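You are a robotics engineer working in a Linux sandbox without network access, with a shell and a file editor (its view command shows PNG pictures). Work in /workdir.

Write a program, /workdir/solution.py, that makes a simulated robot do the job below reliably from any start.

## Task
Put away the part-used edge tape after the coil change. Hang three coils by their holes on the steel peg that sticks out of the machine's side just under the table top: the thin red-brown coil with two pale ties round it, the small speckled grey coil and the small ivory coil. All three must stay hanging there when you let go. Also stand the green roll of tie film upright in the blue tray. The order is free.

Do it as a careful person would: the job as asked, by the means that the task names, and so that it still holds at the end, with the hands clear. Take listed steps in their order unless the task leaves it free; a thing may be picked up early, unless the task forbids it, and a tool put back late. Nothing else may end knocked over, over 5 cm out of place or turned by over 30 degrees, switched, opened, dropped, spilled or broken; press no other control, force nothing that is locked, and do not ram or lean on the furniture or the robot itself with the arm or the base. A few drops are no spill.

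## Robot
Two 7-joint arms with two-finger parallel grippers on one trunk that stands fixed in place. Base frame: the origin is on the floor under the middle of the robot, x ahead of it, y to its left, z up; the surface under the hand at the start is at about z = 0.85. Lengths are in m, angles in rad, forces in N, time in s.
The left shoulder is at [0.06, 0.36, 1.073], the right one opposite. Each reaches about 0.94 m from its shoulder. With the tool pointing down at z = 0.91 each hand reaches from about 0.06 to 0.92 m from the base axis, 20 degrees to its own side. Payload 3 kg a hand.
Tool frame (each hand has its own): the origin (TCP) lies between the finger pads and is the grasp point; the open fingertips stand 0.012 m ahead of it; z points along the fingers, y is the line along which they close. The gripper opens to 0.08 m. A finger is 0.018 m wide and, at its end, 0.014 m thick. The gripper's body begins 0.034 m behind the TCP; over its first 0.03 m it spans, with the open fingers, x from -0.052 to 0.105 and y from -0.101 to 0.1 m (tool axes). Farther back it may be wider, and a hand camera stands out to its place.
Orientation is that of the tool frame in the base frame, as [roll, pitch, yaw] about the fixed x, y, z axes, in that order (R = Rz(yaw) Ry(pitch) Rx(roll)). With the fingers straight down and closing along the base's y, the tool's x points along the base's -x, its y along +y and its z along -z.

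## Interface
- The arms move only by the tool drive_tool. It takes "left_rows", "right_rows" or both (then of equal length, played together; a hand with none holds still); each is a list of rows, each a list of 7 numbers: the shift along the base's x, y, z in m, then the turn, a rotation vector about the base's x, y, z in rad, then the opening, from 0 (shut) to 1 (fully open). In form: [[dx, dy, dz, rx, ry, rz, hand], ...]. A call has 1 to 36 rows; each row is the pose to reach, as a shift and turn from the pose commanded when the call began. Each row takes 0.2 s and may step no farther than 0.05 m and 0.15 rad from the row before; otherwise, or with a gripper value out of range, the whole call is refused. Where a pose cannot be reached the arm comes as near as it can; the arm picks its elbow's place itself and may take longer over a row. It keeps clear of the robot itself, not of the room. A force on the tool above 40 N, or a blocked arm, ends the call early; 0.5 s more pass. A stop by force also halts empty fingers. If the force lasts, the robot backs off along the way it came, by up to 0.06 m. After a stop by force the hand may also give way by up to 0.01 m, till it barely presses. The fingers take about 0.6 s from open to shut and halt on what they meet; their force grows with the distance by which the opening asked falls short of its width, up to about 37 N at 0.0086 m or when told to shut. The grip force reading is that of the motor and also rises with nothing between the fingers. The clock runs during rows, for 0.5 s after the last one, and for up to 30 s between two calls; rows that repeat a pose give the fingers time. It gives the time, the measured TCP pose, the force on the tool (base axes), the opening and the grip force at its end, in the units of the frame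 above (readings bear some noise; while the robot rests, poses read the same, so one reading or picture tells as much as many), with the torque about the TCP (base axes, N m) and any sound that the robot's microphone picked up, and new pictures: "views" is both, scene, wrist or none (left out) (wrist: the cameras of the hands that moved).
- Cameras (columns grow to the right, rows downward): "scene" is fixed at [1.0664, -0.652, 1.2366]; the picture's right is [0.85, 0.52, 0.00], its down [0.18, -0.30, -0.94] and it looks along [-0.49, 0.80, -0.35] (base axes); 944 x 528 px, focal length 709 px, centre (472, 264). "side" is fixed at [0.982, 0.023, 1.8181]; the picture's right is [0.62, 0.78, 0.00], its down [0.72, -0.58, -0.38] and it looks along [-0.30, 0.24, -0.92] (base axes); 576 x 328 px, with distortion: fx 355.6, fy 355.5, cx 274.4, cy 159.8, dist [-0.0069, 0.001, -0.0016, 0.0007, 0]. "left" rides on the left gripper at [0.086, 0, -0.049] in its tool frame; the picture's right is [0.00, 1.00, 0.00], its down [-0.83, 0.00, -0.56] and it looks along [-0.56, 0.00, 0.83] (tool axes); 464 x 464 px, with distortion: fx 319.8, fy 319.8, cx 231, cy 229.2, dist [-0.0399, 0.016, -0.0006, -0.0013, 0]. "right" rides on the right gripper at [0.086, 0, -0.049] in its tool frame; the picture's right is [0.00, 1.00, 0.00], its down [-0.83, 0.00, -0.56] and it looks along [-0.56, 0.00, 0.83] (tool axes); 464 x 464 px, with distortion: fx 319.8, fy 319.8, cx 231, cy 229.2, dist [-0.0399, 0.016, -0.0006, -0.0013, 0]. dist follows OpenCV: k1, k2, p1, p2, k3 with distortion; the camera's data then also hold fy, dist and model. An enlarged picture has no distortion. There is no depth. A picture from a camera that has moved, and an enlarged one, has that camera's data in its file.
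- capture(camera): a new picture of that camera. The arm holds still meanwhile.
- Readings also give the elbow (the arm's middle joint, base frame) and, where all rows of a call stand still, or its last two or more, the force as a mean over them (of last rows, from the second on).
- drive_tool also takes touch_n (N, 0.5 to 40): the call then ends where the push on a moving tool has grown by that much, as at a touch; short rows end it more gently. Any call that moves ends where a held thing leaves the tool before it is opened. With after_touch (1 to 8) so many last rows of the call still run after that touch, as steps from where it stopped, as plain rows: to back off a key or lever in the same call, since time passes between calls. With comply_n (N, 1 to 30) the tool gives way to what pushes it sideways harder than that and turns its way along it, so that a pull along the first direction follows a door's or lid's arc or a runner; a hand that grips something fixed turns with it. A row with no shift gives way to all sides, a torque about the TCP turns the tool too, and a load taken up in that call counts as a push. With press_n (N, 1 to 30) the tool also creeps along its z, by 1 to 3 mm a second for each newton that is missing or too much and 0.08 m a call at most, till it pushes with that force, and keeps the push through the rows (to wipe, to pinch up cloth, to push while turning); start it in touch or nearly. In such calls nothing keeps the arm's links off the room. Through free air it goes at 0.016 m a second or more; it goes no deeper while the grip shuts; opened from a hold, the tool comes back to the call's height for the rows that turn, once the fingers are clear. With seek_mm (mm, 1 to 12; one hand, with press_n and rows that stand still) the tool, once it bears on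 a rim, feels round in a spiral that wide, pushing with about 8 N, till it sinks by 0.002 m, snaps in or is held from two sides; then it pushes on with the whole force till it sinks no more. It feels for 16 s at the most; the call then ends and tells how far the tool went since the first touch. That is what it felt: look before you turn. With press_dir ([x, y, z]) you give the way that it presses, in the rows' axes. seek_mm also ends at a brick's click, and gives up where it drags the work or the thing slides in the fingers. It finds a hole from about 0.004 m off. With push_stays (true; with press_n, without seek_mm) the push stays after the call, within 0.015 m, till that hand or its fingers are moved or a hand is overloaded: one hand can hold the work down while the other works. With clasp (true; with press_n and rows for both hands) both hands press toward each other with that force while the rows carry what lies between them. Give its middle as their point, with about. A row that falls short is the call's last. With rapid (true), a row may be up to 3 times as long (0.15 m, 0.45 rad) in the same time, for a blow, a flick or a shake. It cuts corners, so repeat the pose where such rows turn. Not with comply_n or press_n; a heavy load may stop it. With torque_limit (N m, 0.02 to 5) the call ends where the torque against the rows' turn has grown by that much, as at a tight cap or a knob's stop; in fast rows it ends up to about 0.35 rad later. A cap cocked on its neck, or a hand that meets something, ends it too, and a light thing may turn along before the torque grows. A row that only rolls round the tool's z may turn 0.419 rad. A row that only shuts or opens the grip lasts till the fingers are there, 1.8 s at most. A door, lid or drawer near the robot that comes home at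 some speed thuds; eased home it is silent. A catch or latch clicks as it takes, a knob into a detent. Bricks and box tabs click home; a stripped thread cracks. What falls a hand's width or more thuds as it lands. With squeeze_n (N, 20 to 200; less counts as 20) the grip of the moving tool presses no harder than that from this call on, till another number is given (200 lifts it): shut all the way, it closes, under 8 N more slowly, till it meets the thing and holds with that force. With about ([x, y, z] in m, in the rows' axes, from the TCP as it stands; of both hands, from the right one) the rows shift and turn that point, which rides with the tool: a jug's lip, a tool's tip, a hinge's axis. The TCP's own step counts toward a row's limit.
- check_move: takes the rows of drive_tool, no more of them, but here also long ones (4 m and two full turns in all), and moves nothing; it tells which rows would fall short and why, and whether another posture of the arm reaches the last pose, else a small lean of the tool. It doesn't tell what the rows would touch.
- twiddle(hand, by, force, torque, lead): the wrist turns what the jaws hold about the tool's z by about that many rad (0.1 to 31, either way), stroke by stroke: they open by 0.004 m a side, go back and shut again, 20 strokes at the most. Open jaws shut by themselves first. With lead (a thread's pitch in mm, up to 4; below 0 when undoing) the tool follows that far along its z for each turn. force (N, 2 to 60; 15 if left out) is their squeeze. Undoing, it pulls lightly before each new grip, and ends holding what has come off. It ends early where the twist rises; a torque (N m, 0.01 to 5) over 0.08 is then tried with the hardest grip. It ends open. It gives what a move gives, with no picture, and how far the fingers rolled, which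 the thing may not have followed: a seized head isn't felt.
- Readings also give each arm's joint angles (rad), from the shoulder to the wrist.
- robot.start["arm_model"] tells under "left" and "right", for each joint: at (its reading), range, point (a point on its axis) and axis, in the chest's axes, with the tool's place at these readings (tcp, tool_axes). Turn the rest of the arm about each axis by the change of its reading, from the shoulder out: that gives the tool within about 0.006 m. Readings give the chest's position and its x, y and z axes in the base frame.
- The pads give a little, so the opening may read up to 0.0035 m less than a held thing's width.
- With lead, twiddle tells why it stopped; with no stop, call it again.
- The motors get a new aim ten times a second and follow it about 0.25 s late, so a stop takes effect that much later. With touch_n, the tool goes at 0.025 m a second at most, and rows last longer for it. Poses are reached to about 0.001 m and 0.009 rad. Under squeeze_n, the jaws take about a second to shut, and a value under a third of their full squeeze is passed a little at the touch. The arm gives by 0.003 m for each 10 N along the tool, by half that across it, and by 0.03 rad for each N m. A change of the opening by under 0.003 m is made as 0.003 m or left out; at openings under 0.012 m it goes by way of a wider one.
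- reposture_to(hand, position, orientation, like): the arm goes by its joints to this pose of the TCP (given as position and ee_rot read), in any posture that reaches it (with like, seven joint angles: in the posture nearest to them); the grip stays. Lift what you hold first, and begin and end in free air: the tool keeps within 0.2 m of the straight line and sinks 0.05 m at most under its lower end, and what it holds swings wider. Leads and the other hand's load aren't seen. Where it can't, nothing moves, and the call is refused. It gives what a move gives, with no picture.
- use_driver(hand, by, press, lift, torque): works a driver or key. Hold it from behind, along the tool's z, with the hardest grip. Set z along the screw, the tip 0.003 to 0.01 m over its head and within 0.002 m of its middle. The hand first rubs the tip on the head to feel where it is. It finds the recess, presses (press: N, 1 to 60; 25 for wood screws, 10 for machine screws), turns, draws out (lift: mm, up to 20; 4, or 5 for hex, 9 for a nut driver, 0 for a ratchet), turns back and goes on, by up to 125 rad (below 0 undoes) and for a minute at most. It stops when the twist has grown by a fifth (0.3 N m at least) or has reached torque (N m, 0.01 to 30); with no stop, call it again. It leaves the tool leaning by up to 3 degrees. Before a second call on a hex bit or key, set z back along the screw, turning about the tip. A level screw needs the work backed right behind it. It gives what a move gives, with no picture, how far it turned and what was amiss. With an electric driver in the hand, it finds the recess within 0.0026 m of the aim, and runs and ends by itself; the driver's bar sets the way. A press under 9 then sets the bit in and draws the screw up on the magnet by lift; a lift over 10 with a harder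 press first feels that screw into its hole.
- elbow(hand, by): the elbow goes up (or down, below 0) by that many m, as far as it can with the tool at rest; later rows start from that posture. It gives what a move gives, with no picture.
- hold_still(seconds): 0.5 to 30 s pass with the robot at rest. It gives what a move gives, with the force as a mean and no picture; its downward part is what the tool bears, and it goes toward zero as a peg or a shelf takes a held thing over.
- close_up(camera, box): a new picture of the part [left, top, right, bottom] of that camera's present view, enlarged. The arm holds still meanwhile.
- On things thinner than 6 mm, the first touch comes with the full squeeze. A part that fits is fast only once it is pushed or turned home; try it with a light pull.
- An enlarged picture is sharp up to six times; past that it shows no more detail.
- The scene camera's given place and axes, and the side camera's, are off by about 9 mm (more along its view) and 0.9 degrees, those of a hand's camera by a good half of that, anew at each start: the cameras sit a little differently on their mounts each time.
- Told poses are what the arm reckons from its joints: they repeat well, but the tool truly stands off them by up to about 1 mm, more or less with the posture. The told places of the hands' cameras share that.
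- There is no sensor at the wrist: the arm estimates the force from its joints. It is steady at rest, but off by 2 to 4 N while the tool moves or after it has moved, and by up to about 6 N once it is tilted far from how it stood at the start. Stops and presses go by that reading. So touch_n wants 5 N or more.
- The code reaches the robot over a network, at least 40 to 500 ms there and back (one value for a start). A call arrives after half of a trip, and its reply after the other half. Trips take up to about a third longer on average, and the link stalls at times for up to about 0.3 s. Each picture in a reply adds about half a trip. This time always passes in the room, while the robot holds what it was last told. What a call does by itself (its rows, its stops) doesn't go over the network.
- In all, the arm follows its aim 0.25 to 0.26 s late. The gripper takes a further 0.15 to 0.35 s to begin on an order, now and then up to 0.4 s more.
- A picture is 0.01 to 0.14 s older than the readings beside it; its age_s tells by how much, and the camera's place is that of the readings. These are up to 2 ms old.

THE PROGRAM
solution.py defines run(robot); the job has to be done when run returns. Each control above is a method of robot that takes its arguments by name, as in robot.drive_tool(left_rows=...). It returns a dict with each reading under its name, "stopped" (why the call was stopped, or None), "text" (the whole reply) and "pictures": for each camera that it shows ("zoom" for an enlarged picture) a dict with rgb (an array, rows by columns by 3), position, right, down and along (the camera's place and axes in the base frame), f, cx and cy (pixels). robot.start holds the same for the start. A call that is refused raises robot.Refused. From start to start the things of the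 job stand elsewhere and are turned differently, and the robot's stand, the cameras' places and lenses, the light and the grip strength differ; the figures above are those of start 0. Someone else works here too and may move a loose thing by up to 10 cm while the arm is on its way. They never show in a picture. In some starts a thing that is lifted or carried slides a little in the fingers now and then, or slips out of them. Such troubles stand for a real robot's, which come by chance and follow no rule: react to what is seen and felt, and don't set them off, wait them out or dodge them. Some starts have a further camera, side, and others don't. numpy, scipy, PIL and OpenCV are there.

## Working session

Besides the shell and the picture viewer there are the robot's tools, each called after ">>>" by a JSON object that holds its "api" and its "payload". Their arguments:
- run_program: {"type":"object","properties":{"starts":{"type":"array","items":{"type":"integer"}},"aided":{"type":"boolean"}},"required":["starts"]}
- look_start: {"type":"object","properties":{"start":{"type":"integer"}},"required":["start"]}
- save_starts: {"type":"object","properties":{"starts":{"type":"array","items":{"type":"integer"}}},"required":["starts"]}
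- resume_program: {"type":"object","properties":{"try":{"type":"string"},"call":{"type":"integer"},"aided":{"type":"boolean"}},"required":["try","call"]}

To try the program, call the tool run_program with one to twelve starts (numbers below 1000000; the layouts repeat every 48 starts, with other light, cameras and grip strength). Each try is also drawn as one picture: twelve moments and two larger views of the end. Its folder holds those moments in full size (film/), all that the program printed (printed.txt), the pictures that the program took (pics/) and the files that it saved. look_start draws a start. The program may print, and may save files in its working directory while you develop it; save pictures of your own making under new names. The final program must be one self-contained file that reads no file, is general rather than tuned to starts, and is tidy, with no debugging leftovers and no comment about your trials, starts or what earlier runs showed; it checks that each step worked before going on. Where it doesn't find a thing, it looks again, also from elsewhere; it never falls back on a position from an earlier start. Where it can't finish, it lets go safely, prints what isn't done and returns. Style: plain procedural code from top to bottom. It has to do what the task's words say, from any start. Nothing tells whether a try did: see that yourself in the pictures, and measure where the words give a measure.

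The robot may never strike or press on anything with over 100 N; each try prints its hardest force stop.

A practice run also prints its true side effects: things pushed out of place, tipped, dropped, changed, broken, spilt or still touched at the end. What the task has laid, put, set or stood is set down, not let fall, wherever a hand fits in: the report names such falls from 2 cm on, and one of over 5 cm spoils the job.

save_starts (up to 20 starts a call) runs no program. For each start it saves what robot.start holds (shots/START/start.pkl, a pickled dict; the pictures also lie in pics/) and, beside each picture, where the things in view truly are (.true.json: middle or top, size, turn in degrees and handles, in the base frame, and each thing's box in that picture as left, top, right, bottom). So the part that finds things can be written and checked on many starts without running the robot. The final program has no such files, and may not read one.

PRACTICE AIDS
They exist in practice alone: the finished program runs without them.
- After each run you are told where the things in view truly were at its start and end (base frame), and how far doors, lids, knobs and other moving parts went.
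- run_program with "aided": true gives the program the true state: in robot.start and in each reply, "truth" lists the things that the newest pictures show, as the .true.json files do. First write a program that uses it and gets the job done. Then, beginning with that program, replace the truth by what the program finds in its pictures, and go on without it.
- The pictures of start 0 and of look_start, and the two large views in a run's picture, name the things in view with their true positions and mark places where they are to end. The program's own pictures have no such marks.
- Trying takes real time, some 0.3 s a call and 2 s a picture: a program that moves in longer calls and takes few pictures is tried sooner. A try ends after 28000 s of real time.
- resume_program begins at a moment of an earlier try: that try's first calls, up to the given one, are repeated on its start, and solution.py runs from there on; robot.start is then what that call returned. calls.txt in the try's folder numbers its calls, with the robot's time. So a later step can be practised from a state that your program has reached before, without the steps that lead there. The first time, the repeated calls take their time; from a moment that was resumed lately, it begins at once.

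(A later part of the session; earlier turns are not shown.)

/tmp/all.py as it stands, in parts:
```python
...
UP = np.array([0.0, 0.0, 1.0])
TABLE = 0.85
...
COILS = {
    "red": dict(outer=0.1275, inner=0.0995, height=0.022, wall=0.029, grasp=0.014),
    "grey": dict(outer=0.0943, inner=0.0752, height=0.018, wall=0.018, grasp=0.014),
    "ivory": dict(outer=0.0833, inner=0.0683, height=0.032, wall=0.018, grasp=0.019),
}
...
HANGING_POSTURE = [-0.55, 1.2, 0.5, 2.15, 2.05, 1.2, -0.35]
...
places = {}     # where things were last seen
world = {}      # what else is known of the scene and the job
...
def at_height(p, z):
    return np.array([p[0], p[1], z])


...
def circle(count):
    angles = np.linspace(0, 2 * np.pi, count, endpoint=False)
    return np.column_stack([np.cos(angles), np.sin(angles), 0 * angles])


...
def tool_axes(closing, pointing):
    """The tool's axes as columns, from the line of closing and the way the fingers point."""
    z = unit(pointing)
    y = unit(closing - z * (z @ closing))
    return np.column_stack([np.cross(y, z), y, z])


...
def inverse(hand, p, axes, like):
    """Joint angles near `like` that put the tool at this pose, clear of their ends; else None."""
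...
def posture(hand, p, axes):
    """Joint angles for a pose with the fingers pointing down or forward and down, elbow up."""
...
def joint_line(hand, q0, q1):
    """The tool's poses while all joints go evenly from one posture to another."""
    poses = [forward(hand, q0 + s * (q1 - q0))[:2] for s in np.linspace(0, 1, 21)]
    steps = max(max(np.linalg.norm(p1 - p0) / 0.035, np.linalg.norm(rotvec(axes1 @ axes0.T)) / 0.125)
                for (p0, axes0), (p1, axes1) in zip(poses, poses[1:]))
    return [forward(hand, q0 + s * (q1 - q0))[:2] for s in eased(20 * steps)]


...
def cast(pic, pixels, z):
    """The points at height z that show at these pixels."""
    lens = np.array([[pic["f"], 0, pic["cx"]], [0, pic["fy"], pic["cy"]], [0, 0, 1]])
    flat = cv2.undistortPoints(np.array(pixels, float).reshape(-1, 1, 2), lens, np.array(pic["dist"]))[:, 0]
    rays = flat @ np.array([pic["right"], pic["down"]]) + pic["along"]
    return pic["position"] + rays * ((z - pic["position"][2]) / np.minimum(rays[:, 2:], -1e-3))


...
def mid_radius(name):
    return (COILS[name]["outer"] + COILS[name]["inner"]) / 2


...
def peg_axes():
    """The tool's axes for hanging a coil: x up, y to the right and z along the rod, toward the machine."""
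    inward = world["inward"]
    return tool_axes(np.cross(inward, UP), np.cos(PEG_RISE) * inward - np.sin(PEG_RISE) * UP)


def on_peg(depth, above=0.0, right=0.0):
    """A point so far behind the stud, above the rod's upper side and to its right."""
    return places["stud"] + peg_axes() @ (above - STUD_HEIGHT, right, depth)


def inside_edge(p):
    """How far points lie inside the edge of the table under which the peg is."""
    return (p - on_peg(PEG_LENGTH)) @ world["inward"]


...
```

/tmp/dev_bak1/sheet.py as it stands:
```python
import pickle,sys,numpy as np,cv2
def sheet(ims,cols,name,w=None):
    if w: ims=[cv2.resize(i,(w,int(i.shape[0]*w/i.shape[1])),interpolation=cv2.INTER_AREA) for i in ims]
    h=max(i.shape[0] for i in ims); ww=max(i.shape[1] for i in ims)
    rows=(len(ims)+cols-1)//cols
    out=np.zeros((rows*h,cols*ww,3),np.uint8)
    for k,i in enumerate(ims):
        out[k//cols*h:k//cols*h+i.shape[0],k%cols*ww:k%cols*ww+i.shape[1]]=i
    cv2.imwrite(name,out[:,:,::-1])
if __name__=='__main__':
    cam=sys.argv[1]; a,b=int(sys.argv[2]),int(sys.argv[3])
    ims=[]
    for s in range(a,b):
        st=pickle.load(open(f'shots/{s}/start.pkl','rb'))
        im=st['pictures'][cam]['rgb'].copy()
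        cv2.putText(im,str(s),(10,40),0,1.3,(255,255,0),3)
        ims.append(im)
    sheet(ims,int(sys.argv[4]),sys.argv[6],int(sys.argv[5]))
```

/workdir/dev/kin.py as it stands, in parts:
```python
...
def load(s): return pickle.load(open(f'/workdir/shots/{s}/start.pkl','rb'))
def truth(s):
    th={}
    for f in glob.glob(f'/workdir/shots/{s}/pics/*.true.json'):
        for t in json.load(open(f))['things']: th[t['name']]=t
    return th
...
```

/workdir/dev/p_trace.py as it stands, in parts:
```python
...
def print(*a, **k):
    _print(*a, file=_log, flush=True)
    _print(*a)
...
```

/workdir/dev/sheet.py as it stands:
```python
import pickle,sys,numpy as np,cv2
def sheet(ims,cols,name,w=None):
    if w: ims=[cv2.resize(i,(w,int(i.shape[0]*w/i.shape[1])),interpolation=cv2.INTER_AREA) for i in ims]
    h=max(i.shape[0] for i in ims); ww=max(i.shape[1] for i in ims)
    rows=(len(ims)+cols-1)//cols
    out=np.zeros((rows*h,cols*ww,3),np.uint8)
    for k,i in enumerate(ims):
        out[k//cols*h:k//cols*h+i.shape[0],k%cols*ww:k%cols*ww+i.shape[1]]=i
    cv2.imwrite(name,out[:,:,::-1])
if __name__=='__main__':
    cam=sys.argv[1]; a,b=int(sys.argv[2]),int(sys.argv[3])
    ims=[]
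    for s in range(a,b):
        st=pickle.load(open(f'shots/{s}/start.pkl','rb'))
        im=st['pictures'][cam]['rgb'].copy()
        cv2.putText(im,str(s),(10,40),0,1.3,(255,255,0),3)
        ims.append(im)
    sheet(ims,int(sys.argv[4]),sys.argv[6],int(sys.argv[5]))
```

```bash
cd /workdir && cat dev/off.py; cat /tmp/t12.py; cat /tmp/t13.py; cat dev/pics.py; grep -h 'SEE shift' runs/02[0-2]*/trace.txt | awk '{print $3, $4*1000,$5*1000,$6*1000}' | sort | head -100
```

```text
import sys,time,pickle,numpy as np
sys.path.insert(0,'/workdir/dev')
import kin
for part in 'p_head p_motion p_see p_look p_plan p_job'.split():
    exec(compile(open(f'/workdir/dev/{part}.py').read(),part,'exec'))
def report(*a): world['last']=a
def trace(*a): pass
def keep(*a): pass
st=kin.load(0); note(st)
for h in PARK: arms[h]=read_arm(st,h)
U=unit([1,1,0]); V=np.cross(UP,U)
_L,_pl,_w=pickle.load(open('/workdir/runs/012_start13/log2.pkl','rb'))
_P13=np.array(kin.truth(13)['coil peg']['top'])
_CL=_w['clutter'].data-_P13[:2]
def setup(s):
    th=kin.truth(s); P=np.array(th['coil peg']['top'])
    places.clear(); world.clear()
    world.update({"done": [], "brought": set(), "failed grips": [], "roll set down": False})
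    places['jar']=at_height(P+.693*U+.31*V,TABLE); places['cup']=at_height(P+.783*U+.27*V,TABLE)
    places['tray']=at_height(th['offcut tray']['top'],TABLE); world['tray axes']=turn(UP,np.radians(th['offcut tray']['yaw']))
    places['stud']=P-.061*U+.017*UP; world['inward']=U
    world['clutter']=cKDTree(_CL+P[:2])
    places['roll']=np.array(th['green tie film roll']['centre']); world['roll axis']=UP
    return P
exec(open('/workdir/dev/off.py').read())
import glob
NAMES={'red': 'red-brown tape coil', 'grey': 'small grey tape coil', 'ivory': 'small ivory tape coil'}
n=0; errs=[]
for d in sorted(glob.glob('/workdir/runs/012*')+glob.glob('/workdir/runs/016*')+glob.glob('/workdir/runs/02[1-9]*'))[int(sys.argv[1])::2]:
    try: L,pl,w=pickle.load(open(d+'/log2.pkl','rb'))
    except Exception as ex: continue
    lines=open(d+'/trace.txt').read().split('PIC ')[1:]
    for i,e in enumerate(L):
        pic=e['pic']; pic['clear']=clear_of_fingers(pic,*e['pose'],e['width'])
        old={l.split()[2]:np.array(list(map(float,l.split()[3:6]))) for l in lines[i].split('\n') if l.startswith('SEE coil')}
        if e['tag']=='approach' and old:
            (name,c),=old.items()
            r=find_coils(pic,[name],c,.03,0); n+=1
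            if name not in r: print(d[-11:],i,'approach lost',name)
        elif e['tag'] in('locate_coil','calibrate') and old:
            for name,c in old.items():
                r=find_coils(pic,[name],c,.02,.5); n+=1
                if name not in r: print(d[-11:],i,e['tag'],'lost',name,'true err',np.linalg.norm(np.array(e['known'][NAMES[name]]['centre'])[:2]-c[:2]).round(3),'off view',np.linalg.norm(c-in_view(pic)).round(2))
        elif e['hand']=='right' and (e['tag']=='survey' and i==0 or 'SEE rod' in lines[i]) and 'stud' in pl:
            r=find_rod(pic); errs.append((np.nan,)*3 if r is None else (1000*(r[0]-pl['stud'])@U,1000*(r[0]-pl['stud'])@V,np.degrees(r[1]@V)*np.sign(r[1]@U)+180*(r[1]@U<0)))
print(n,len(errs),np.isnan(errs).any(1).sum(),np.nanmin(errs,0).round(1),np.nanmax(errs,0).round(1))
exec(open('/workdir/dev/off.py').read())
import glob
NAMES={'grey': 'small grey tape coil', 'ivory': 'small ivory tape coil'}
out=[]
for d in sorted(glob.glob('/workdir/runs/012*')+glob.glob('/workdir/runs/016*')+glob.glob('/workdir/runs/02[1-9]*'))[int(sys.argv[1])::2]:
    try: L,pl,w=pickle.load(open(d+'/log2.pkl','rb'))
    except Exception as ex: continue
    for i,e in enumerate(L):
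        if e['tag'] not in ('survey','locate_coil','calibrate','approach') : continue
        pic=e['pic']; pic['clear']=clear_of_fingers(pic,*e['pose'],e['width']); score=None
        for true,tn in NAMES.items():
            t=e['known'].get(tn)
            if not t or t['centre'][2]<.85 or t['centre'][2]>.87: continue
            c=np.array(t['centre'])
            if (sample(pic['clear'],project(pic,c+.08*circle(64))[None])[0]>.99).mean()<(.25 if e['tag']=='approach' else .6) or np.linalg.norm(c-in_view(pic))>.42: continue
            if score is None: score, colours = ring_scorer(pic, in_view(pic) + 0.025 * UP), log_colours(pic)
            for name in NAMES:
                ring=COILS[name]
                tops = grid(at_height(c, TABLE + ring["height"]), .03, 0.006).reshape(-1,3)
                top, fit = climb(lambda tries: score(ring, tries), tops[np.argmax(score(ring,tops))], np.array([0.006, 0.006, 0]), 4)
                if fit<.13: continue
                radii=np.arange(ring['inner']-.016,ring['outer'],.001)
                px=project(pic,top+radii[None,:,None]*circle(48)[:,None])
                ok=(sample(pic['clear'],px)>.99).all(1)
                if ok.sum()<4: continue
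                b=sample(colours.mean(2),px)[ok]; rb=sample(colours[...,0]-colours[...,2],px)[ok]
                face=ring_colour(pic, colours, top, mid_radius(name)); ins=ring_colour(pic, colours, at_height(top, TABLE), ring["inner"] - 0.02)
                out.append(dict(run=d[-11:],i=i,tag=e['tag'],true=true,name=name,fit=fit,cr=colour_credit(pic,colours,name,top),dark=np.percentile(b.max(1)-b.min(1),[10,25,50,75]),rb=(face-ins)[0]-(face-ins)[2],br=(face-ins).mean()))
pickle.dump(out,open('/tmp/cand%s.pkl'%sys.argv[1],'wb'))
import pickle,cv2,sys
sys.path.insert(0,'/workdir/dev')
from sheet import sheet
ims=[]
for a in sys.argv[3:]:
    run,idx=a.split(':'); L=pickle.load(open(f'/workdir/runs/{run}/log2.pkl','rb'))[0]
    for i in idx.split(','):
        e=L[int(i)]; im=e['pic']['rgb'].copy(); cv2.putText(im,f"{run[4:]} {i} {e['tag']}",(5,20),0,0.6,(255,255,0),2); ims.append(im)
sheet(ims,int(sys.argv[1]),'/workdir/viz/a.png',w=int(sys.argv[2]))
left -1 -6 -1
left -1 -6 0
left -1 3 -7
left -2 -6 3
left -2 4 -2
left -4 -2 3
left -4 -4 6
left -4 1 -7
left -4 4 0
left -5 3 -7
left 0 -12 5
left 1 -2 6
left 1 0 -4
left 1 6 -2
left 2 -1 5
left 2 2 -7
left 2 3 -5
left 4 -2 13
left 4 0 5
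left 4 4 -9
left 6 -3 3
left 6 1 -13
left 6 2 -13
left 8 -4 2
right -1 0 10
right -2 1 -11
right -3 2 -5
right -3 2 1
right -3 3 -13
right -4 -7 2
right -4 0 5
right -4 3 5
right 0 -2 -4
right 0 0 3
right 1 -7 -4
right 1 0 3
right 2 -3 3
right 2 -4 4
right 2 0 5
right 2 2 -5
right 3 -2 -4
right 3 -2 -5
right 5 -3 -5
right 5 -5 0
right 6 -3 6
right 6 1 0
right 8 1 -2
```

```bash
cd /workdir && python3 dev/pics.py 3 460 022_start76:12,15,25,30 022_start59:17,22 && grep -h 'SEE hanging' runs/012*/trace.txt runs/016*/trace.txt runs/02[12]*/trace.txt | awk '{print $3,$7}' | sort | awk '{a[$1]=a[$1]" "$2} END{for(k in a) print k, a[k]}'; grep -n -A14 'PIC 14 approach' runs/022_start76/trace.txt | cut -c1-200;  grep -n -B12 -A3 'PIC 15 hangs' runs/022_start76/trace.txt | cut -c1-200
```

```text
red  0.11 0.17 0.29 0.30 0.31 0.31 0.31 0.32 0.32 0.33 0.33 0.33 0.33 0.33 0.34 0.34 0.34 0.34 0.34 0.34 0.34 0.35 0.35 0.35 0.35 0.35 0.35 0.35 0.35 0.36 0.36 0.36 0.36 0.36 0.36 0.36 0.36 0.37 0.37 0.37 0.37 0.37 0.37 0.38 0.39
grey  0.01 0.27 0.28 0.28 0.30 0.30 0.30 0.30 0.31 0.31 0.31 0.31 0.31 0.31 0.31 0.31 0.31 0.32 0.33 0.33 0.33 0.33 0.33 0.33 0.33 0.33 0.34 0.34 0.34 0.34 0.34 0.34 0.34 0.35 0.35 0.35 0.35 0.35 0.35 0.35 0.35 0.36 0.36 0.36 0.36 0.38
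ivory  0.21 0.24 0.24 0.24 0.25 0.25 0.26 0.26 0.26 0.26 0.26 0.26 0.27 0.27 0.27 0.27 0.27 0.27 0.27 0.27 0.27 0.27 0.27 0.27 0.27 0.28 0.28 0.28 0.28 0.28 0.28 0.28 0.29 0.29 0.29 0.29 0.29 0.30 0.30 0.30 0.30 0.30 0.30 0.31 0.32
76:PIC 14 approach right
77-SEE coil red 0.422 0.301 0.850 0.29 err -0 2 -11
78-  r t131 take>feel p 0.367 0.201 0.864 e 0.5/0.004 q 1.02 0.54 0.06 1.87 -0.04 0.74 -1.54 F 0 -1 -0 w 0.0630 g0  
79-  r t133 take>set_fingers p 0.367 0.201 0.864 e 0.4/0.005 q 1.02 0.54 0.05 1.87 -0.04 0.73 -1.54 F -0 -1 0 w 0.0285 g30  
80-  r t135 carry_across>carry_to p 0.368 0.201 0.909 e 0.6/0.011 q 1.03 0.47 0.04 1.85 -0.02 0.83 -1.56 F -1 2 -6 w 0.0282 g28  
81-  r t138 carry_across>carry_to p 0.494 -0.003 0.909 e 0.5/0.006 q 0.76 0.27 -0.07 2.17 0.03 0.70 -1.67 F -2 2 -7 w 0.0282 g28  
82-  r t141 hang_coil>carry_to p 0.348 -0.144 1.000 e 0.4/0.006 q 0.76 -0.49 -0.13 2.76 -0.08 0.87 -1.64 F -2 -1 -7 w 0.0282 g28  
83-  r t149 hang_coil>thread p 0.342 -0.147 0.765 e 2.7/0.053 q 0.35 0.66 -0.23 2.62 1.74 1.56 -0.90 F 3 1 -1 w 0.0314 g30  
84-  r t153 hang_coil>thread p 0.415 -0.167 0.719 e 0.5/0.003 q 0.04 0.89 0.08 2.63 2.46 1.74 -0.29 F 2 2 -3 w 0.0317 g30  
85-  r t155 thread>carry_to p 0.447 -0.136 0.715 e 0.5/0.003 q 0.05 0.90 0.15 2.54 2.54 1.65 -0.26 F 1 3 -5 w 0.0317 g30  
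86-  r t158 push>carry_by_feel p 0.487 -0.099 0.711 e 0.5/0.004 q 0.10 0.91 0.20 2.41 2.62 1.55 -0.22 F 2 2 -3 w 0.0317 g30  
87-  r t161 lower>carry_by_feel p 0.485 -0.100 0.694 e 54.8/0.007 q 0.10 0.97 0.19 2.38 2.61 1.57 -0.23 F 2 2 -3 w 0.0288 g28 stopped in row 7 (right hand): the force on the tool changed by as much as
88-  r t162 thread>carry_to p 0.487 -0.099 0.700 e 0.5/0.005 q 0.10 0.95 0.19 2.39 2.61 1.56 -0.23 F 2 2 -5 w 0.0288 g28  
89-  r t165 push>carry_by_feel p 0.520 -0.066 0.696 e 0.9/0.005 q 0.13 0.98 0.23 2.26 2.66 1.47 -0.21 F 1 1 -4 w 0.0288 g28  
90-  r t167 lower>carry_by_feel p 0.518 -0.067 0.677 e 41.8/0.004 q 0.13 1.04 0.22 2.22 2.65 1.48 -0.22 F 2 2 -4 w 0.0282 g26 stopped in row 7 (right hand): the force on the tool changed by as much as
87-  r t161 lower>carry_by_feel p 0.485 -0.100 0.694 e 54.8/0.007 q 0.10 0.97 0.19 2.38 2.61 1.57 -0.23 F 2 2 -3 w 0.0288 g28 stopped in row 7 (right hand): the force on the tool changed by as much as
88-  r t162 thread>carry_to p 0.487 -0.099 0.700 e 0.5/0.005 q 0.10 0.95 0.19 2.39 2.61 1.56 -0.23 F 2 2 -5 w 0.0288 g28  
89-  r t165 push>carry_by_feel p 0.520 -0.066 0.696 e 0.9/0.005 q 0.13 0.98 0.23 2.26 2.66 1.47 -0.21 F 1 1 -4 w 0.0288 g28  
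90-  r t167 lower>carry_by_feel p 0.518 -0.067 0.677 e 41.8/0.004 q 0.13 1.04 0.22 2.22 2.65 1.48 -0.22 F 2 2 -4 w 0.0282 g26 stopped in row 7 (right hand): the force on the tool changed by as much as
91-SEE thread red 0.088 0.087 0.033 0.020 0.00 
92-  r t168 thread>carry_to p 0.520 -0.067 0.683 e 1.0/0.006 q 0.13 1.02 0.23 2.23 2.66 1.48 -0.22 F 0 1 -4 w 0.0282 g26  
93-  r t169 push>carry_by_feel p 0.520 -0.067 0.683 e 0.6/0.006 q 0.13 1.02 0.23 2.23 2.66 1.48 -0.22 F 0 1 -4 w 0.0282 g26  
94-  r t171 lower>carry_by_feel p 0.520 -0.067 0.673 e 38.3/0.006 q 0.13 1.05 0.23 2.21 2.65 1.49 -0.22 F 1 1 -3 w 0.0278 g25 stopped in row 5 (right hand): the force on the tool changed by as much as
95-SEE thread red 0.088 0.087 0.020 0.016 0.00 
96-  r t172 thread>set_fingers p 0.520 -0.067 0.673 e 0.2/0.008 q 0.13 1.05 0.23 2.21 2.65 1.49 -0.23 F 1 2 3 w 0.0627 g0  
97-  r t175 hang_coil>thread p 0.413 -0.170 0.686 e 0.4/0.008 q 0.03 1.01 0.07 2.55 2.44 1.77 -0.32 F 1 2 2 w 0.0627 g0  
98-  r t177 hang_coil>hangs p 0.387 -0.173 0.695 e 114.4/0.038 q 0.02 0.98 0.08 2.63 2.45 1.78 -0.34 F 0 1 1 w 0.0797 g0  ["right hand out of reach, approached as far as the arm can: row 3 (row 3: the
99:PIC 15 hangs right
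100-SEE hanging red 0.434 0.008 0.658 0.17 err 8 6 -2
101-  r t185 hang_coil>hangs p 0.275 -0.140 0.894 e 0.5/0.007 q 0.56 -0.08 -0.07 2.72 0.67 1.12 -1.32 F -3 2 3 w 0.0797 g0  
102-  r t190 hang_coil>hangs p 0.348 -0.143 1.000 e 0.4/0.006 q 0.62 -0.49 0.03 2.76 0.02 0.87 -1.71 F -0 -1 -0 w 0.0797 g0  
```

View /workdir/viz/a.png

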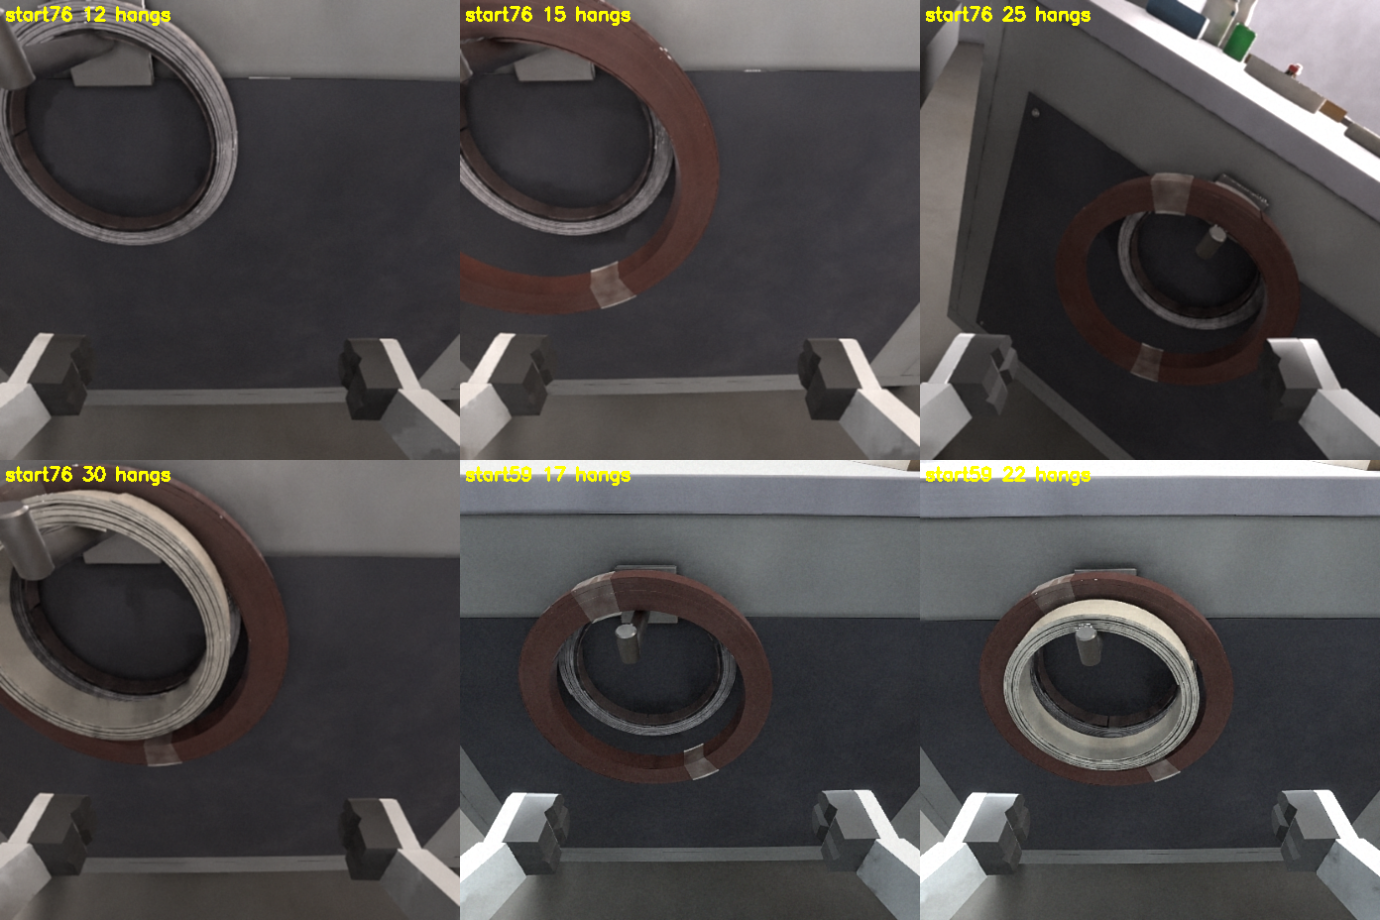

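```bash
cd /workdir && grep -n 'out of reach' runs/012*/trace.txt runs/016*/trace.txt runs/02[12]*/trace.txt | cut -c1-260 | head -30; echo; for d in runs/012* runs/016* runs/02[12]*; do grep -H 'SEE stud' $d/trace.txt | head -1; done | awk '{print $4,$5,$1}' | sort -n | head -12; grep -n 'hangs\|thread' runs/022_start76/calls.txt | head; sed -n 1,5p runs/022_start76/calls.txt
```

```text
runs/021_start76/trace.txt:67:  r t103 hang_coil>hangs p 0.385 -0.152 0.693 e 114.2/0.011 q -0.04 1.02 0.15 2.60 2.42 1.75 -0.41 F 0 1 0 w 0.0800 g0  ["right hand out of reach, approached as far as the arm can: row 2 (row 2: the arm would meet the robot's body
runs/021_start76/trace.txt:115:  r t208 hang_coil>hangs p 0.384 -0.146 0.701 e 107.0/0.009 q -0.55 1.15 0.42 2.58 2.19 1.43 -0.67 F 1 1 2 w 0.0797 g0  ["right hand out of reach, approached as far as the arm can: row 1 (row 1: the arm would meet the robot's bod
runs/022_start76/trace.txt:64:  r t103 hang_coil>hangs p 0.387 -0.152 0.693 e 114.2/0.021 q -0.05 1.01 0.16 2.61 2.44 1.74 -0.41 F 1 2 1 w 0.0800 g0  ["right hand out of reach, approached as far as the arm can: row 2 (row 2: the arm would meet the robot's body
runs/022_start76/trace.txt:98:  r t177 hang_coil>hangs p 0.387 -0.173 0.695 e 114.4/0.038 q 0.02 0.98 0.08 2.63 2.45 1.78 -0.34 F 0 1 1 w 0.0797 g0  ["right hand out of reach, approached as far as the arm can: row 3 (row 3: the arm would meet the robot's body;
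runs/022_start76/trace.txt:144:  r t256 hang_coil>hangs p 0.281 -0.143 0.800 e 43.7/0.660 q 0.17 0.64 -0.07 2.90 2.00 1.73 -0.78 F 1 3 4 w 0.0797 g0  ["right hand out of reach, approached as far as the arm can: row 5 (row 5: the arm would meet the robot's body
runs/022_start76/trace.txt:192:  r t357 hang_coil>hangs p 0.385 -0.145 0.703 e 106.1/0.009 q -0.64 1.19 0.46 2.57 2.16 1.36 -0.70 F 1 1 1 w 0.0797 g0  ["right hand out of reach, approached as far as the arm can: row 1 (row 1: the arm would meet the robot's bod

0.393 -0.031 runs/021_start76/trace.txt:SEE
0.393 -0.031 runs/022_start76/trace.txt:SEE
0.462 -0.312 runs/021_start68/trace.txt:SEE
0.463 -0.313 runs/022_start83/trace.txt:SEE
0.464 -0.029 runs/021_start70/trace.txt:SEE
0.464 -0.029 runs/021_start71/trace.txt:SEE
0.464 -0.029 runs/021_start79/trace.txt:SEE
0.464 -0.031 runs/016_start50/trace.txt:SEE
0.464 -0.313 runs/012_start19/trace.txt:SEE
0.464 -0.313 runs/012_start35/trace.txt:SEE
0.465 -0.102 runs/021_start78/trace.txt:SEE
0.465 -0.312 runs/021_start75/trace.txt:SEE
1 1.8 s reposture_to
2 4.1 s reposture_to
3 4.4 s capture
4 8.1 s reposture_to
5 10.3 s reposture_to
```

```bash
cd /workdir && grep -H 'hang_coil>thread' runs/012*/trace.txt runs/016*/trace.txt runs/02[12]*/trace.txt | awk '{split($10,a,"/"); if (a[2]>0.012 || a[1]>1.5) print}' | cut -c1-220; grep -H 'SEE thread' runs/012*/trace.txt runs/016*/trace.txt runs/02[12]*/trace.txt | awk '{if ($6>0.008 || $6<-0.012) print}' | cut -c1-120; ls runs/022_start76/film
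```

```text
runs/012_start13/trace.txt:  r t181 hang_coil>thread p 0.516 -0.345 0.767 e 0.8/0.013 q -0.24 0.64 -0.09 2.27 1.40 1.28 -0.73 F 1 -1 -5 w 0.0278 g34  
runs/012_start19/trace.txt:  r t138 hang_coil>thread p 0.435 -0.429 0.780 e 0.4/0.014 q -0.07 0.59 -0.47 2.37 1.22 1.42 -0.82 F 2 -0 -3 w 0.0310 g21  
runs/012_start19/trace.txt:  r t207 hang_coil>thread p 0.436 -0.430 0.780 e 1.1/0.016 q -0.07 0.59 -0.48 2.37 1.22 1.43 -0.82 F -0 -2 -2 w 0.0290 g21  
runs/012_start5/trace.txt:  r t141 hang_coil>thread p 0.487 -0.131 0.749 e 1.2/0.026 q 0.23 0.72 -0.09 2.27 1.71 1.31 -0.82 F -0 0 -7 w 0.0279 g32  
runs/012_start5/trace.txt:  r t163 hang_coil>thread p 0.556 -0.172 0.666 e 1.3/0.019 q -0.07 1.05 0.14 2.17 2.38 1.45 -0.17 F -0 1 0 w 0.0626 g0  
runs/016_start56/trace.txt:  r t212 hang_coil>thread p 0.559 -0.240 0.671 e 0.5/0.013 q -0.14 1.03 0.05 2.19 2.24 1.50 -0.10 F 1 -2 -2 w 0.0627 g0  
runs/016_start57/trace.txt:  r t169 hang_coil>thread p 0.556 -0.169 0.683 e 0.4/0.015 q -0.05 1.00 0.15 2.22 2.42 1.45 -0.15 F 4 2 2 w 0.0627 g0  
runs/016_start58/trace.txt:  r t192 hang_coil>thread p 0.521 -0.204 0.684 e 1.0/0.014 q -0.10 0.98 0.09 2.31 2.32 1.53 -0.18 F -1 1 0 w 0.0627 g0  
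runs/016_start63/trace.txt:  r t150 hang_coil>thread p 0.446 -0.169 0.764 e 0.4/0.013 q 0.27 0.64 -0.20 2.41 1.67 1.39 -0.82 F 2 -0 -6 w 0.0279 g22  
runs/016_start63/trace.txt:  r t174 hang_coil>thread p 0.518 -0.205 0.674 e 0.2/0.022 q -0.05 1.00 0.06 2.31 2.37 1.57 -0.18 F 3 -3 -1 w 0.0627 g0  
runs/016_start65/trace.txt:  r t179 hang_coil>thread p 0.493 -0.199 0.766 e 1.2/0.014 q 0.15 0.64 -0.15 2.33 1.61 1.31 -0.79 F -3 1 -4 w 0.0281 g45  
runs/021_start70/trace.txt:  r t138 hang_coil>thread p 0.467 -0.146 0.699 e 0.7/0.014 q -0.06 0.95 0.19 2.46 2.45 1.57 -0.29 F -2 3 2 w 0.0524 g0  
runs/021_start73/trace.txt:  r t105 hang_coil>thread p 0.490 -0.128 0.761 e 1.1/0.014 q 0.23 0.69 -0.09 2.28 1.72 1.31 -0.79 F -1 -0 -4 w 0.0282 g44  
runs/021_start75/trace.txt:  r t218 hang_coil>thread p 0.485 -0.452 0.673 e 0.8/0.013 q -0.38 1.05 -0.25 2.19 1.84 1.71 -0.04 F -1 1 2 w 0.0627 g0  
runs/022_start49/trace.txt:  r t174 hang_coil>thread p 0.518 -0.415 0.778 e 0.3/0.014 q -0.31 0.62 -0.16 2.23 1.31 1.30 -0.69 F -4 -2 -4 w 0.0281 g26  
runs/022_start61/trace.txt:  r t152 hang_coil>thread p 0.506 -0.347 0.773 e 1.2/0.018 q -0.04 0.61 -0.28 2.29 1.39 1.32 -0.76 F 1 -2 -3 w 0.0282 g22  
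runs/022_start62/trace.txt:  r t130 hang_coil>thread p 0.537 -0.362 0.693 e 1.7/0.009 q -0.45 0.96 0.04 2.23 1.94 1.46 -0.06 F 0 4 1 w 0.0515 g0  
runs/022_start67/trace.txt:  r t142 hang_coil>thread p 0.437 -0.429 0.787 e 0.6/0.013 q -0.06 0.57 -0.48 2.38 1.21 1.41 -0.81 F 2 -3 -6 w 0.0278 g42  
runs/022_start73/trace.txt:  r t177 hang_coil>thread p 0.556 -0.171 0.664 e 0.9/0.014 q -0.04 1.05 0.12 2.17 2.40 1.47 -0.15 F -1 -0 -1 w 0.0636 g0  
runs/022_start76/trace.txt:  r t149 hang_coil>thread p 0.342 -0.147 0.765 e 2.7/0.053 q 0.35 0.66 -0.23 2.62 1.74 1.56 -0.90 F 3 1 -1 w 0.0314 g30  
runs/012_start1/trace.txt:SEE thread red 0.087 0.087 0.014 0.014 0.00 
runs/012_start19/trace.txt:SEE thread red 0.087 0.087 0.011 0.012 0.00 
runs/012_start26/trace.txt:SEE thread red 0.087 0.087 0.012 0.012 0.00 
runs/012_start3/trace.txt:SEE thread red 0.086 0.087 0.010 0.011 0.00 
runs/012_start35/trace.txt:SEE thread red 0.087 0.087 0.017 0.020 0.00 
runs/016_start57/trace.txt:SEE thread red 0.086 0.087 0.012 0.015 0.00 
runs/016_start58/trace.txt:SEE thread red 0.087 0.087 0.015 0.016 0.00 
runs/016_start60/trace.txt:SEE thread red 0.087 0.087 0.015 0.016 0.00 
runs/016_start64/trace.txt:SEE thread grey 0.112 0.112 0.009 0.008 0.00 
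runs/016_start66/trace.txt:SEE thread red 0.086 0.087 0.018 0.018 0.00 
runs/021_start112/trace.txt:SEE thread red 0.087 0.087 0.012 0.016 0.00 
runs/021_start68/trace.txt:SEE thread red 0.088 0.087 0.012 0.011 0.00 
runs/021_start71/trace.txt:SEE thread red 0.086 0.087 0.013 0.014 0.00 
runs/022_start49/trace.txt:SEE thread red 0.087 0.087 0.009 0.007 0.00 
runs/022_start62/trace.txt:SEE thread ivory 0.058 0.058 0.009 0.009 0.00 
runs/022_start69/trace.txt:SEE thread ivory 0.058 0.058 0.010 0.009 0.00 
runs/022_start76/trace.txt:SEE thread red 0.088 0.087 0.033 0.020 0.00 
runs/022_start76/trace.txt:SEE thread red 0.088 0.087 0.020 0.016 0.00 
00_0s.png
01_28s.png
02_49s.png
03_77s.png
04_95s.png
05_131s.png
06_158s.png
07_202s.png
08_243s.png
09_303s.png
10_357s.png
11_422s.png
```

```bash
cd /workdir && cat > /tmp/t14.py <<'E'
exec(open('/workdir/dev/off.py').read())
P={}
for s in range(36):
    p=np.array(kin.truth(s)['coil peg']['top']); P.setdefault((round(p@U,2),round(p@V,2)),[]).append(s)
for k in sorted(P): print(k,(k[0]*U+k[1]*V).round(3),P[k])
E
python3 /tmp/t14.py; python3 - <<'E'
import sys; sys.path.insert(0,'/workdir/dev')
from sheet import sheet
import cv2
ims=[cv2.imread('/workdir/runs/022_start76/film/%s.png'%n)[...,::-1].copy() for n in ('03_77s','04_95s','06_158s','10_357s')]
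sheet(ims,2,'/workdir/viz/a.png',w=700)
E
```

```text
(np.float64(0.17), np.float64(-0.55)) [ 0.509 -0.269  0.   ] [19, 20, 27, 35]
(np.float64(0.22), np.float64(-0.6)) [ 0.58  -0.269  0.   ] [1, 18]
(np.float64(0.27), np.float64(-0.55)) [ 0.58  -0.198  0.   ] [11, 13, 14, 16]
(np.float64(0.32), np.float64(-0.5)) [ 0.58  -0.127  0.   ] [3, 4, 26, 32]
(np.float64(0.32), np.float64(-0.4)) [ 0.509 -0.057  0.   ] [30]
(np.float64(0.32), np.float64(-0.3)) [0.438 0.014 0.   ] [28]
(np.float64(0.37), np.float64(-0.45)) [ 0.58  -0.057  0.   ] [0, 8, 17, 33]
(np.float64(0.37), np.float64(-0.4)) [ 0.544 -0.021  0.   ] [10, 15, 21]
(np.float64(0.37), np.float64(-0.35)) [0.509 0.014 0.   ] [2, 22, 23, 31]
(np.float64(0.42), np.float64(-0.4)) [0.58  0.014 0.   ] [5, 9, 24, 25]
(np.float64(0.42), np.float64(-0.35)) [0.544 0.049 0.   ] [6, 12]
(np.float64(0.47), np.float64(-0.4)) [0.615 0.049 0.   ] [7, 34]
(np.float64(0.47), np.float64(-0.35)) [0.58  0.085 0.   ] [29]
```

View /workdir/viz/a.png

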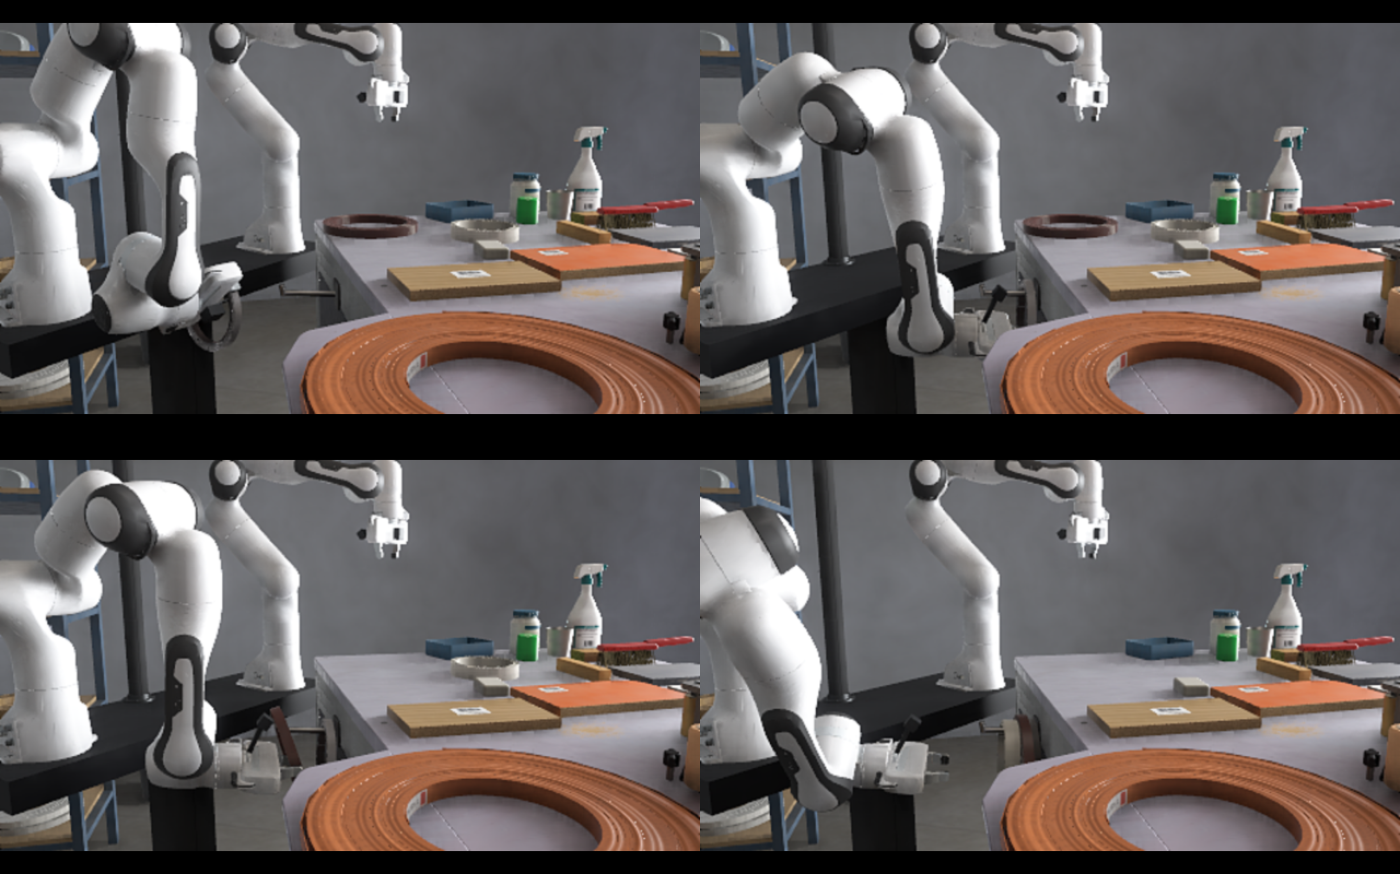

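```bash
cd /workdir && cat > /tmp/t15.py <<'E'
exec(open('/workdir/dev/off.py').read())
world['inward']=U
def sweep(P,right,back,up,name='red',end=-0.06):
    places['stud']=P-.061*U+.017*UP
    ring=COILS[name]; grasp=.014
    start=(at_height(on_peg(-back, right=right), TABLE + up), tool_axes(-U, -UP))
    q0=posture('right',*start)
    over=max(0.034, ring["inner"] - 0.05)
    goal=(on_peg(end - grasp, over - ring["inner"], mid_radius(name)), peg_axes())
    q1=inverse('right',*goal,HANGING_POSTURE)
    if q0 is None or q1 is None: return None
    body=np.vstack([ring['outer']*circle(48)+[0,-mid_radius(name),z] for z in (grasp,grasp-ring['height'])])
    path=joint_line('right',q0,q1)
    pts=np.array([p+body@a.T for p,a in path]).reshape(-1,3)
    low=pts[(pts[:,2]<.745)&(pts[:,2]>.66)]
    loc=(pts-places['stud'])@peg_axes()
    near=np.linalg.norm(loc[:,:2],axis=1)<.03
    dstud=np.linalg.norm(pts-places['stud'],axis=1).min()
    tab=np.maximum(-inside_edge(pts),pts[:,2]-TABLE).min()
    wr=np.array([p-.21*a[:,2] for p,a in path]); 
    return len(path),low[:,0].min().round(3),dstud.round(3),tab.round(3),wr[wr[:,2]<.82][:,0].min().round(3),q0[3].round(2)
z=kin.truth(0)['coil peg']['top'][2]
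for uv in [(.32,-.3),(.27,-.35),(.22,-.4),(.17,-.45),(.32,-.35),(.37,-.35),(.32,-.4),(.17,-.55),(.22,-.6),(.47,-.35)]:
    P=uv[0]*U+uv[1]*V+z*UP
    print(uv,P[:2].round(3),[sweep(P,*a) for a in ((.05,.11,.15),(.11,.11,.15),(.16,.11,.15),(.11,.08,.15))])
E
python3 /tmp/t15.py | sed 's/np.float64//g'
python3 - <<'E'
import json,glob,numpy as np,cv2
print(open('/workdir/start0/pics/000_side.json').read()[:600])
E
```

```text
(0.32, -0.3) [0.438 0.014] [(54, (0.141), (0.067), (0.024), (0.272), (2.74)), (53, (0.154), (0.088), (0.025), (0.272), (2.71)), (53, (0.164), (0.088), (0.027), (0.272), (2.65)), (53, (0.156), (0.088), (0.007), (0.272), (2.62))]
(0.27, -0.35) [ 0.438 -0.057] [(54, (0.156), (0.083), (0.027), (0.272), (2.85)), (54, (0.166), (0.088), (0.029), (0.272), (2.78)), (54, (0.175), (0.088), (0.029), (0.272), (2.71)), (53, (0.167), (0.088), (0.01), (0.272), (2.71))]
(0.22, -0.4) [ 0.438 -0.127] [(54, (0.171), (0.088), (0.03), (0.272), (2.91)), (54, (0.178), (0.088), (0.032), (0.272), (2.82)), (54, (0.185), (0.088), (0.032), (0.272), (2.73)), (54, (0.178), (0.088), (0.016), (0.272), (2.76))]
(0.17, -0.45) [ 0.438 -0.198] [(54, (0.184), (0.088), (0.035), (0.271), (2.94)), (54, (0.188), (0.088), (0.037), (0.271), (2.82)), (54, (0.193), (0.088), (0.035), (0.271), (2.71)), (54, (0.188), (0.088), (0.02), (0.271), (2.77))]
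(0.32, -0.35) [ 0.474 -0.021] [(54, (0.184), (0.074), (0.025), (0.307), (2.71)), (54, (0.196), (0.088), (0.027), (0.307), (2.65)), (54, (0.207), (0.088), (0.026), (0.307), (2.59)), (54, (0.199), (0.088), (0.009), (0.307), (2.57))]
(0.37, -0.35) [0.509 0.014] [(55, (0.217), (0.066), (0.024), (0.342), (2.57)), (54, (0.231), (0.088), (0.025), (0.342), (2.52)), (54, (0.242), (0.088), (0.023), (0.342), (2.45)), (54, (0.235), (0.088), (0.006), (0.342), (2.43))]
(0.32, -0.4) [ 0.509 -0.057] [(54, (0.227), (0.081), (0.026), (0.342), (2.67)), (54, (0.239), (0.088), (0.028), (0.342), (2.59)), (54, (0.249), (0.088), (0.026), (0.342), (2.5)), (54, (0.242), (0.088), (0.011), (0.342), (2.51))]
(0.17, -0.55) [ 0.509 -0.269] [(55, (0.255), (0.082), (0.04), (0.342), (2.73)), (55, (0.262), (0.083), (0.04), (0.342), (2.58)), (55, (0.268), (0.082), (0.04), (0.342), (2.45)), (55, (0.263), (0.08), (0.026), (0.342), (2.53))]
(0.22, -0.6) [ 0.58  -0.269] [(55, (0.325), (0.076), (0.038), (0.413), (2.52)), (55, (0.334), (0.078), (0.038), (0.413), (2.37)), (55, (0.342), (0.079), (0.038), (0.413), (2.22)), (55, (0.336), (0.075), (0.022), (0.413), (2.31))]
(0.47, -0.35) [0.58  0.085] [(55, (0.295), (0.049), (0.019), (0.413), (2.26)), (55, (0.309), (0.08), (0.018), (0.413), (2.2)), (55, (0.322), (0.088), (0.018), (0.413), (2.14)), (55, (0.316), (0.072), (-0.001), (0.413), (2.1))]
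{"position": [0.982, 0.023, 1.8181], "right": [0.623, 0.7822, 0.0], "down": [0.7221, -0.5752, -0.3844], "along": [-0.3006, 0.2395, -0.9232], "f": 355.6, "cx": 274.4, "cy": 159.8, "fy": 355.5, "dist": [-0.0069, 0.001, -0.0016, 0.0007, 0], "model": "radial", "age_s": 0.064}
```

View /workdir/start0/pics/000_scene.png

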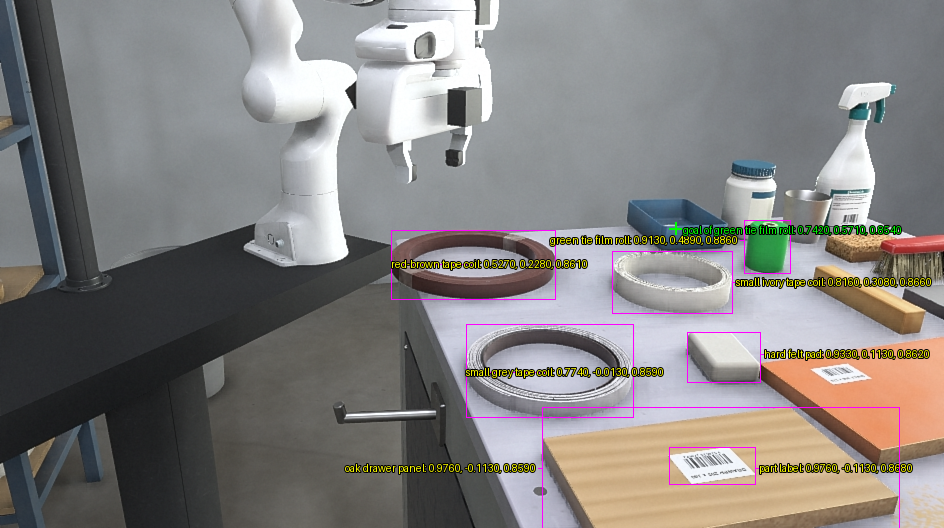

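```bash
cd /workdir && cat > /tmp/t16.py <<'E'
exec(open('/workdir/dev/off.py').read())
import json
c=json.load(open('/workdir/start0/pics/000_scene.json'))
pic={k:np.array(v,float) if isinstance(v,list) else v for k,v in c.items()}; pic.setdefault('fy',pic['f']); pic.setdefault('dist',np.zeros(5))
print(cast(pic,[[389,241],[200,326],[2,410],[2,313],[220,234]],.74))
world['inward']=U
def sweep(P,aside,name='red',end=-0.06):
    places['stud']=P-.061*U+.017*UP
    ring=COILS[name]; grasp=.014
    start=(at_height(on_peg(-.11, right=.05+aside), TABLE + .15), tool_axes(-U, -UP))
    q0=posture('right',*start)
    over=max(0.034, ring["inner"] - 0.05)
    goal=(on_peg(end - grasp, over - ring["inner"], mid_radius(name)+aside), peg_axes())
    q1=inverse('right',*goal,HANGING_POSTURE)
    view=(on_peg(-0.14, 0.012, 0.04+1.5*aside), peg_axes())
    q2=inverse('right',*view,HANGING_POSTURE)
    if q0 is None or q1 is None: return None
    body=np.vstack([ring['outer']*circle(48)+[0,-mid_radius(name),z] for z in (grasp,grasp-ring['height'])])
    path=joint_line('right',q0,q1)
    pts=np.array([p+body@a.T for p,a in path]).reshape(-1,3)
    low=pts[(pts[:,2]<.745)&(pts[:,2]>.66)]
    dstud=np.linalg.norm(pts-places['stud'],axis=1).min()
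    tab=np.maximum(-inside_edge(pts),pts[:,2]-TABLE).min()
    return low[:,0].min().round(3),dstud.round(3),tab.round(3),q0[3].round(2),(view[0]-.21*view[1][:,2]).round(2)[:2], None if q2 is None else q2[3].round(2)
z=kin.truth(0)['coil peg']['top'][2]
for uv in [(.32,-.3),(.27,-.35),(.17,-.45),(.32,-.35),(.37,-.35),(.17,-.55),(.47,-.35)]:
    P=uv[0]*U+uv[1]*V+z*UP
    print(uv,P[:2].round(3),*['\n    %s %s'%(a,sweep(P,a)) for a in (0,.04,.08)])
E
python3 /tmp/t16.py | sed 's/np.float64//g'
```

```text
[[ 0.133  0.518  0.74 ]
 [ 0.14   0.009  0.74 ]
 [ 0.131 -0.293  0.74 ]
 [-0.189 -0.133  0.74 ]
 [-0.226  0.356  0.74 ]]
(0.32, -0.3) [0.438 0.014] 
    0 ((0.141), (0.067), (0.024), (2.74), array([ 0.18, -0.3 ]), (2.88)) 
    0.04 ((0.176), (0.08), (0.026), (2.72), array([ 0.22, -0.35]), (2.83)) 
    0.08 ((0.21), (0.065), (0.027), (2.69), array([ 0.26, -0.39]), (2.75))
(0.27, -0.35) [ 0.438 -0.057] 
    0 ((0.156), (0.083), (0.027), (2.85), array([ 0.18, -0.37]), (2.9)) 
    0.04 ((0.188), (0.08), (0.029), (2.81), array([ 0.22, -0.42]), (2.83)) 
    0.08 ((0.221), (0.065), (0.029), (2.76), array([ 0.26, -0.46]), (2.73))
(0.17, -0.45) [ 0.438 -0.198] 
    0 ((0.184), (0.088), (0.035), (2.94), array([ 0.18, -0.52]), (2.81)) 
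    0.04 ((0.212), (0.08), (0.037), (2.86), array([ 0.22, -0.56]), (2.69)) 
    0.08 ((0.24), (0.065), (0.038), (2.78), array([ 0.26, -0.6 ]), (2.56))
(0.32, -0.35) [ 0.474 -0.021] 
    0 ((0.184), (0.074), (0.025), (2.71), array([ 0.21, -0.34]), (2.84)) 
    0.04 ((0.218), (0.08), (0.027), (2.68), array([ 0.25, -0.38]), (2.77)) 
    0.08 ((0.252), (0.065), (0.027), (2.63), array([ 0.3 , -0.42]), (2.67))
(0.37, -0.35) [0.509 0.014] 
    0 ((0.217), (0.066), (0.024), (2.57), array([ 0.25, -0.3 ]), (2.76)) 
    0.04 ((0.252), (0.08), (0.024), (2.54), array([ 0.29, -0.35]), (2.69)) 
    0.08 ((0.287), (0.065), (0.025), (2.49), array([ 0.33, -0.39]), (2.6))
(0.17, -0.55) [ 0.509 -0.269] 
    0 ((0.255), (0.082), (0.04), (2.73), array([ 0.25, -0.59]), (2.6)) 
    0.04 ((0.285), (0.08), (0.043), (2.63), array([ 0.29, -0.63]), (2.46)) 
    0.08 ((0.316), (0.065), (0.043), (2.53), array([ 0.33, -0.67]), (2.3))
(0.47, -0.35) [0.58  0.085] 
    0 ((0.295), (0.049), (0.019), (2.26), array([ 0.32, -0.23]), (2.54)) 
    0.04 ((0.331), (0.08), (0.019), (2.22), array([ 0.36, -0.28]), (2.47)) 
    0.08 ((0.366), (0.065), (0.018), (2.18), array([ 0.4 , -0.32]), (2.39))
```

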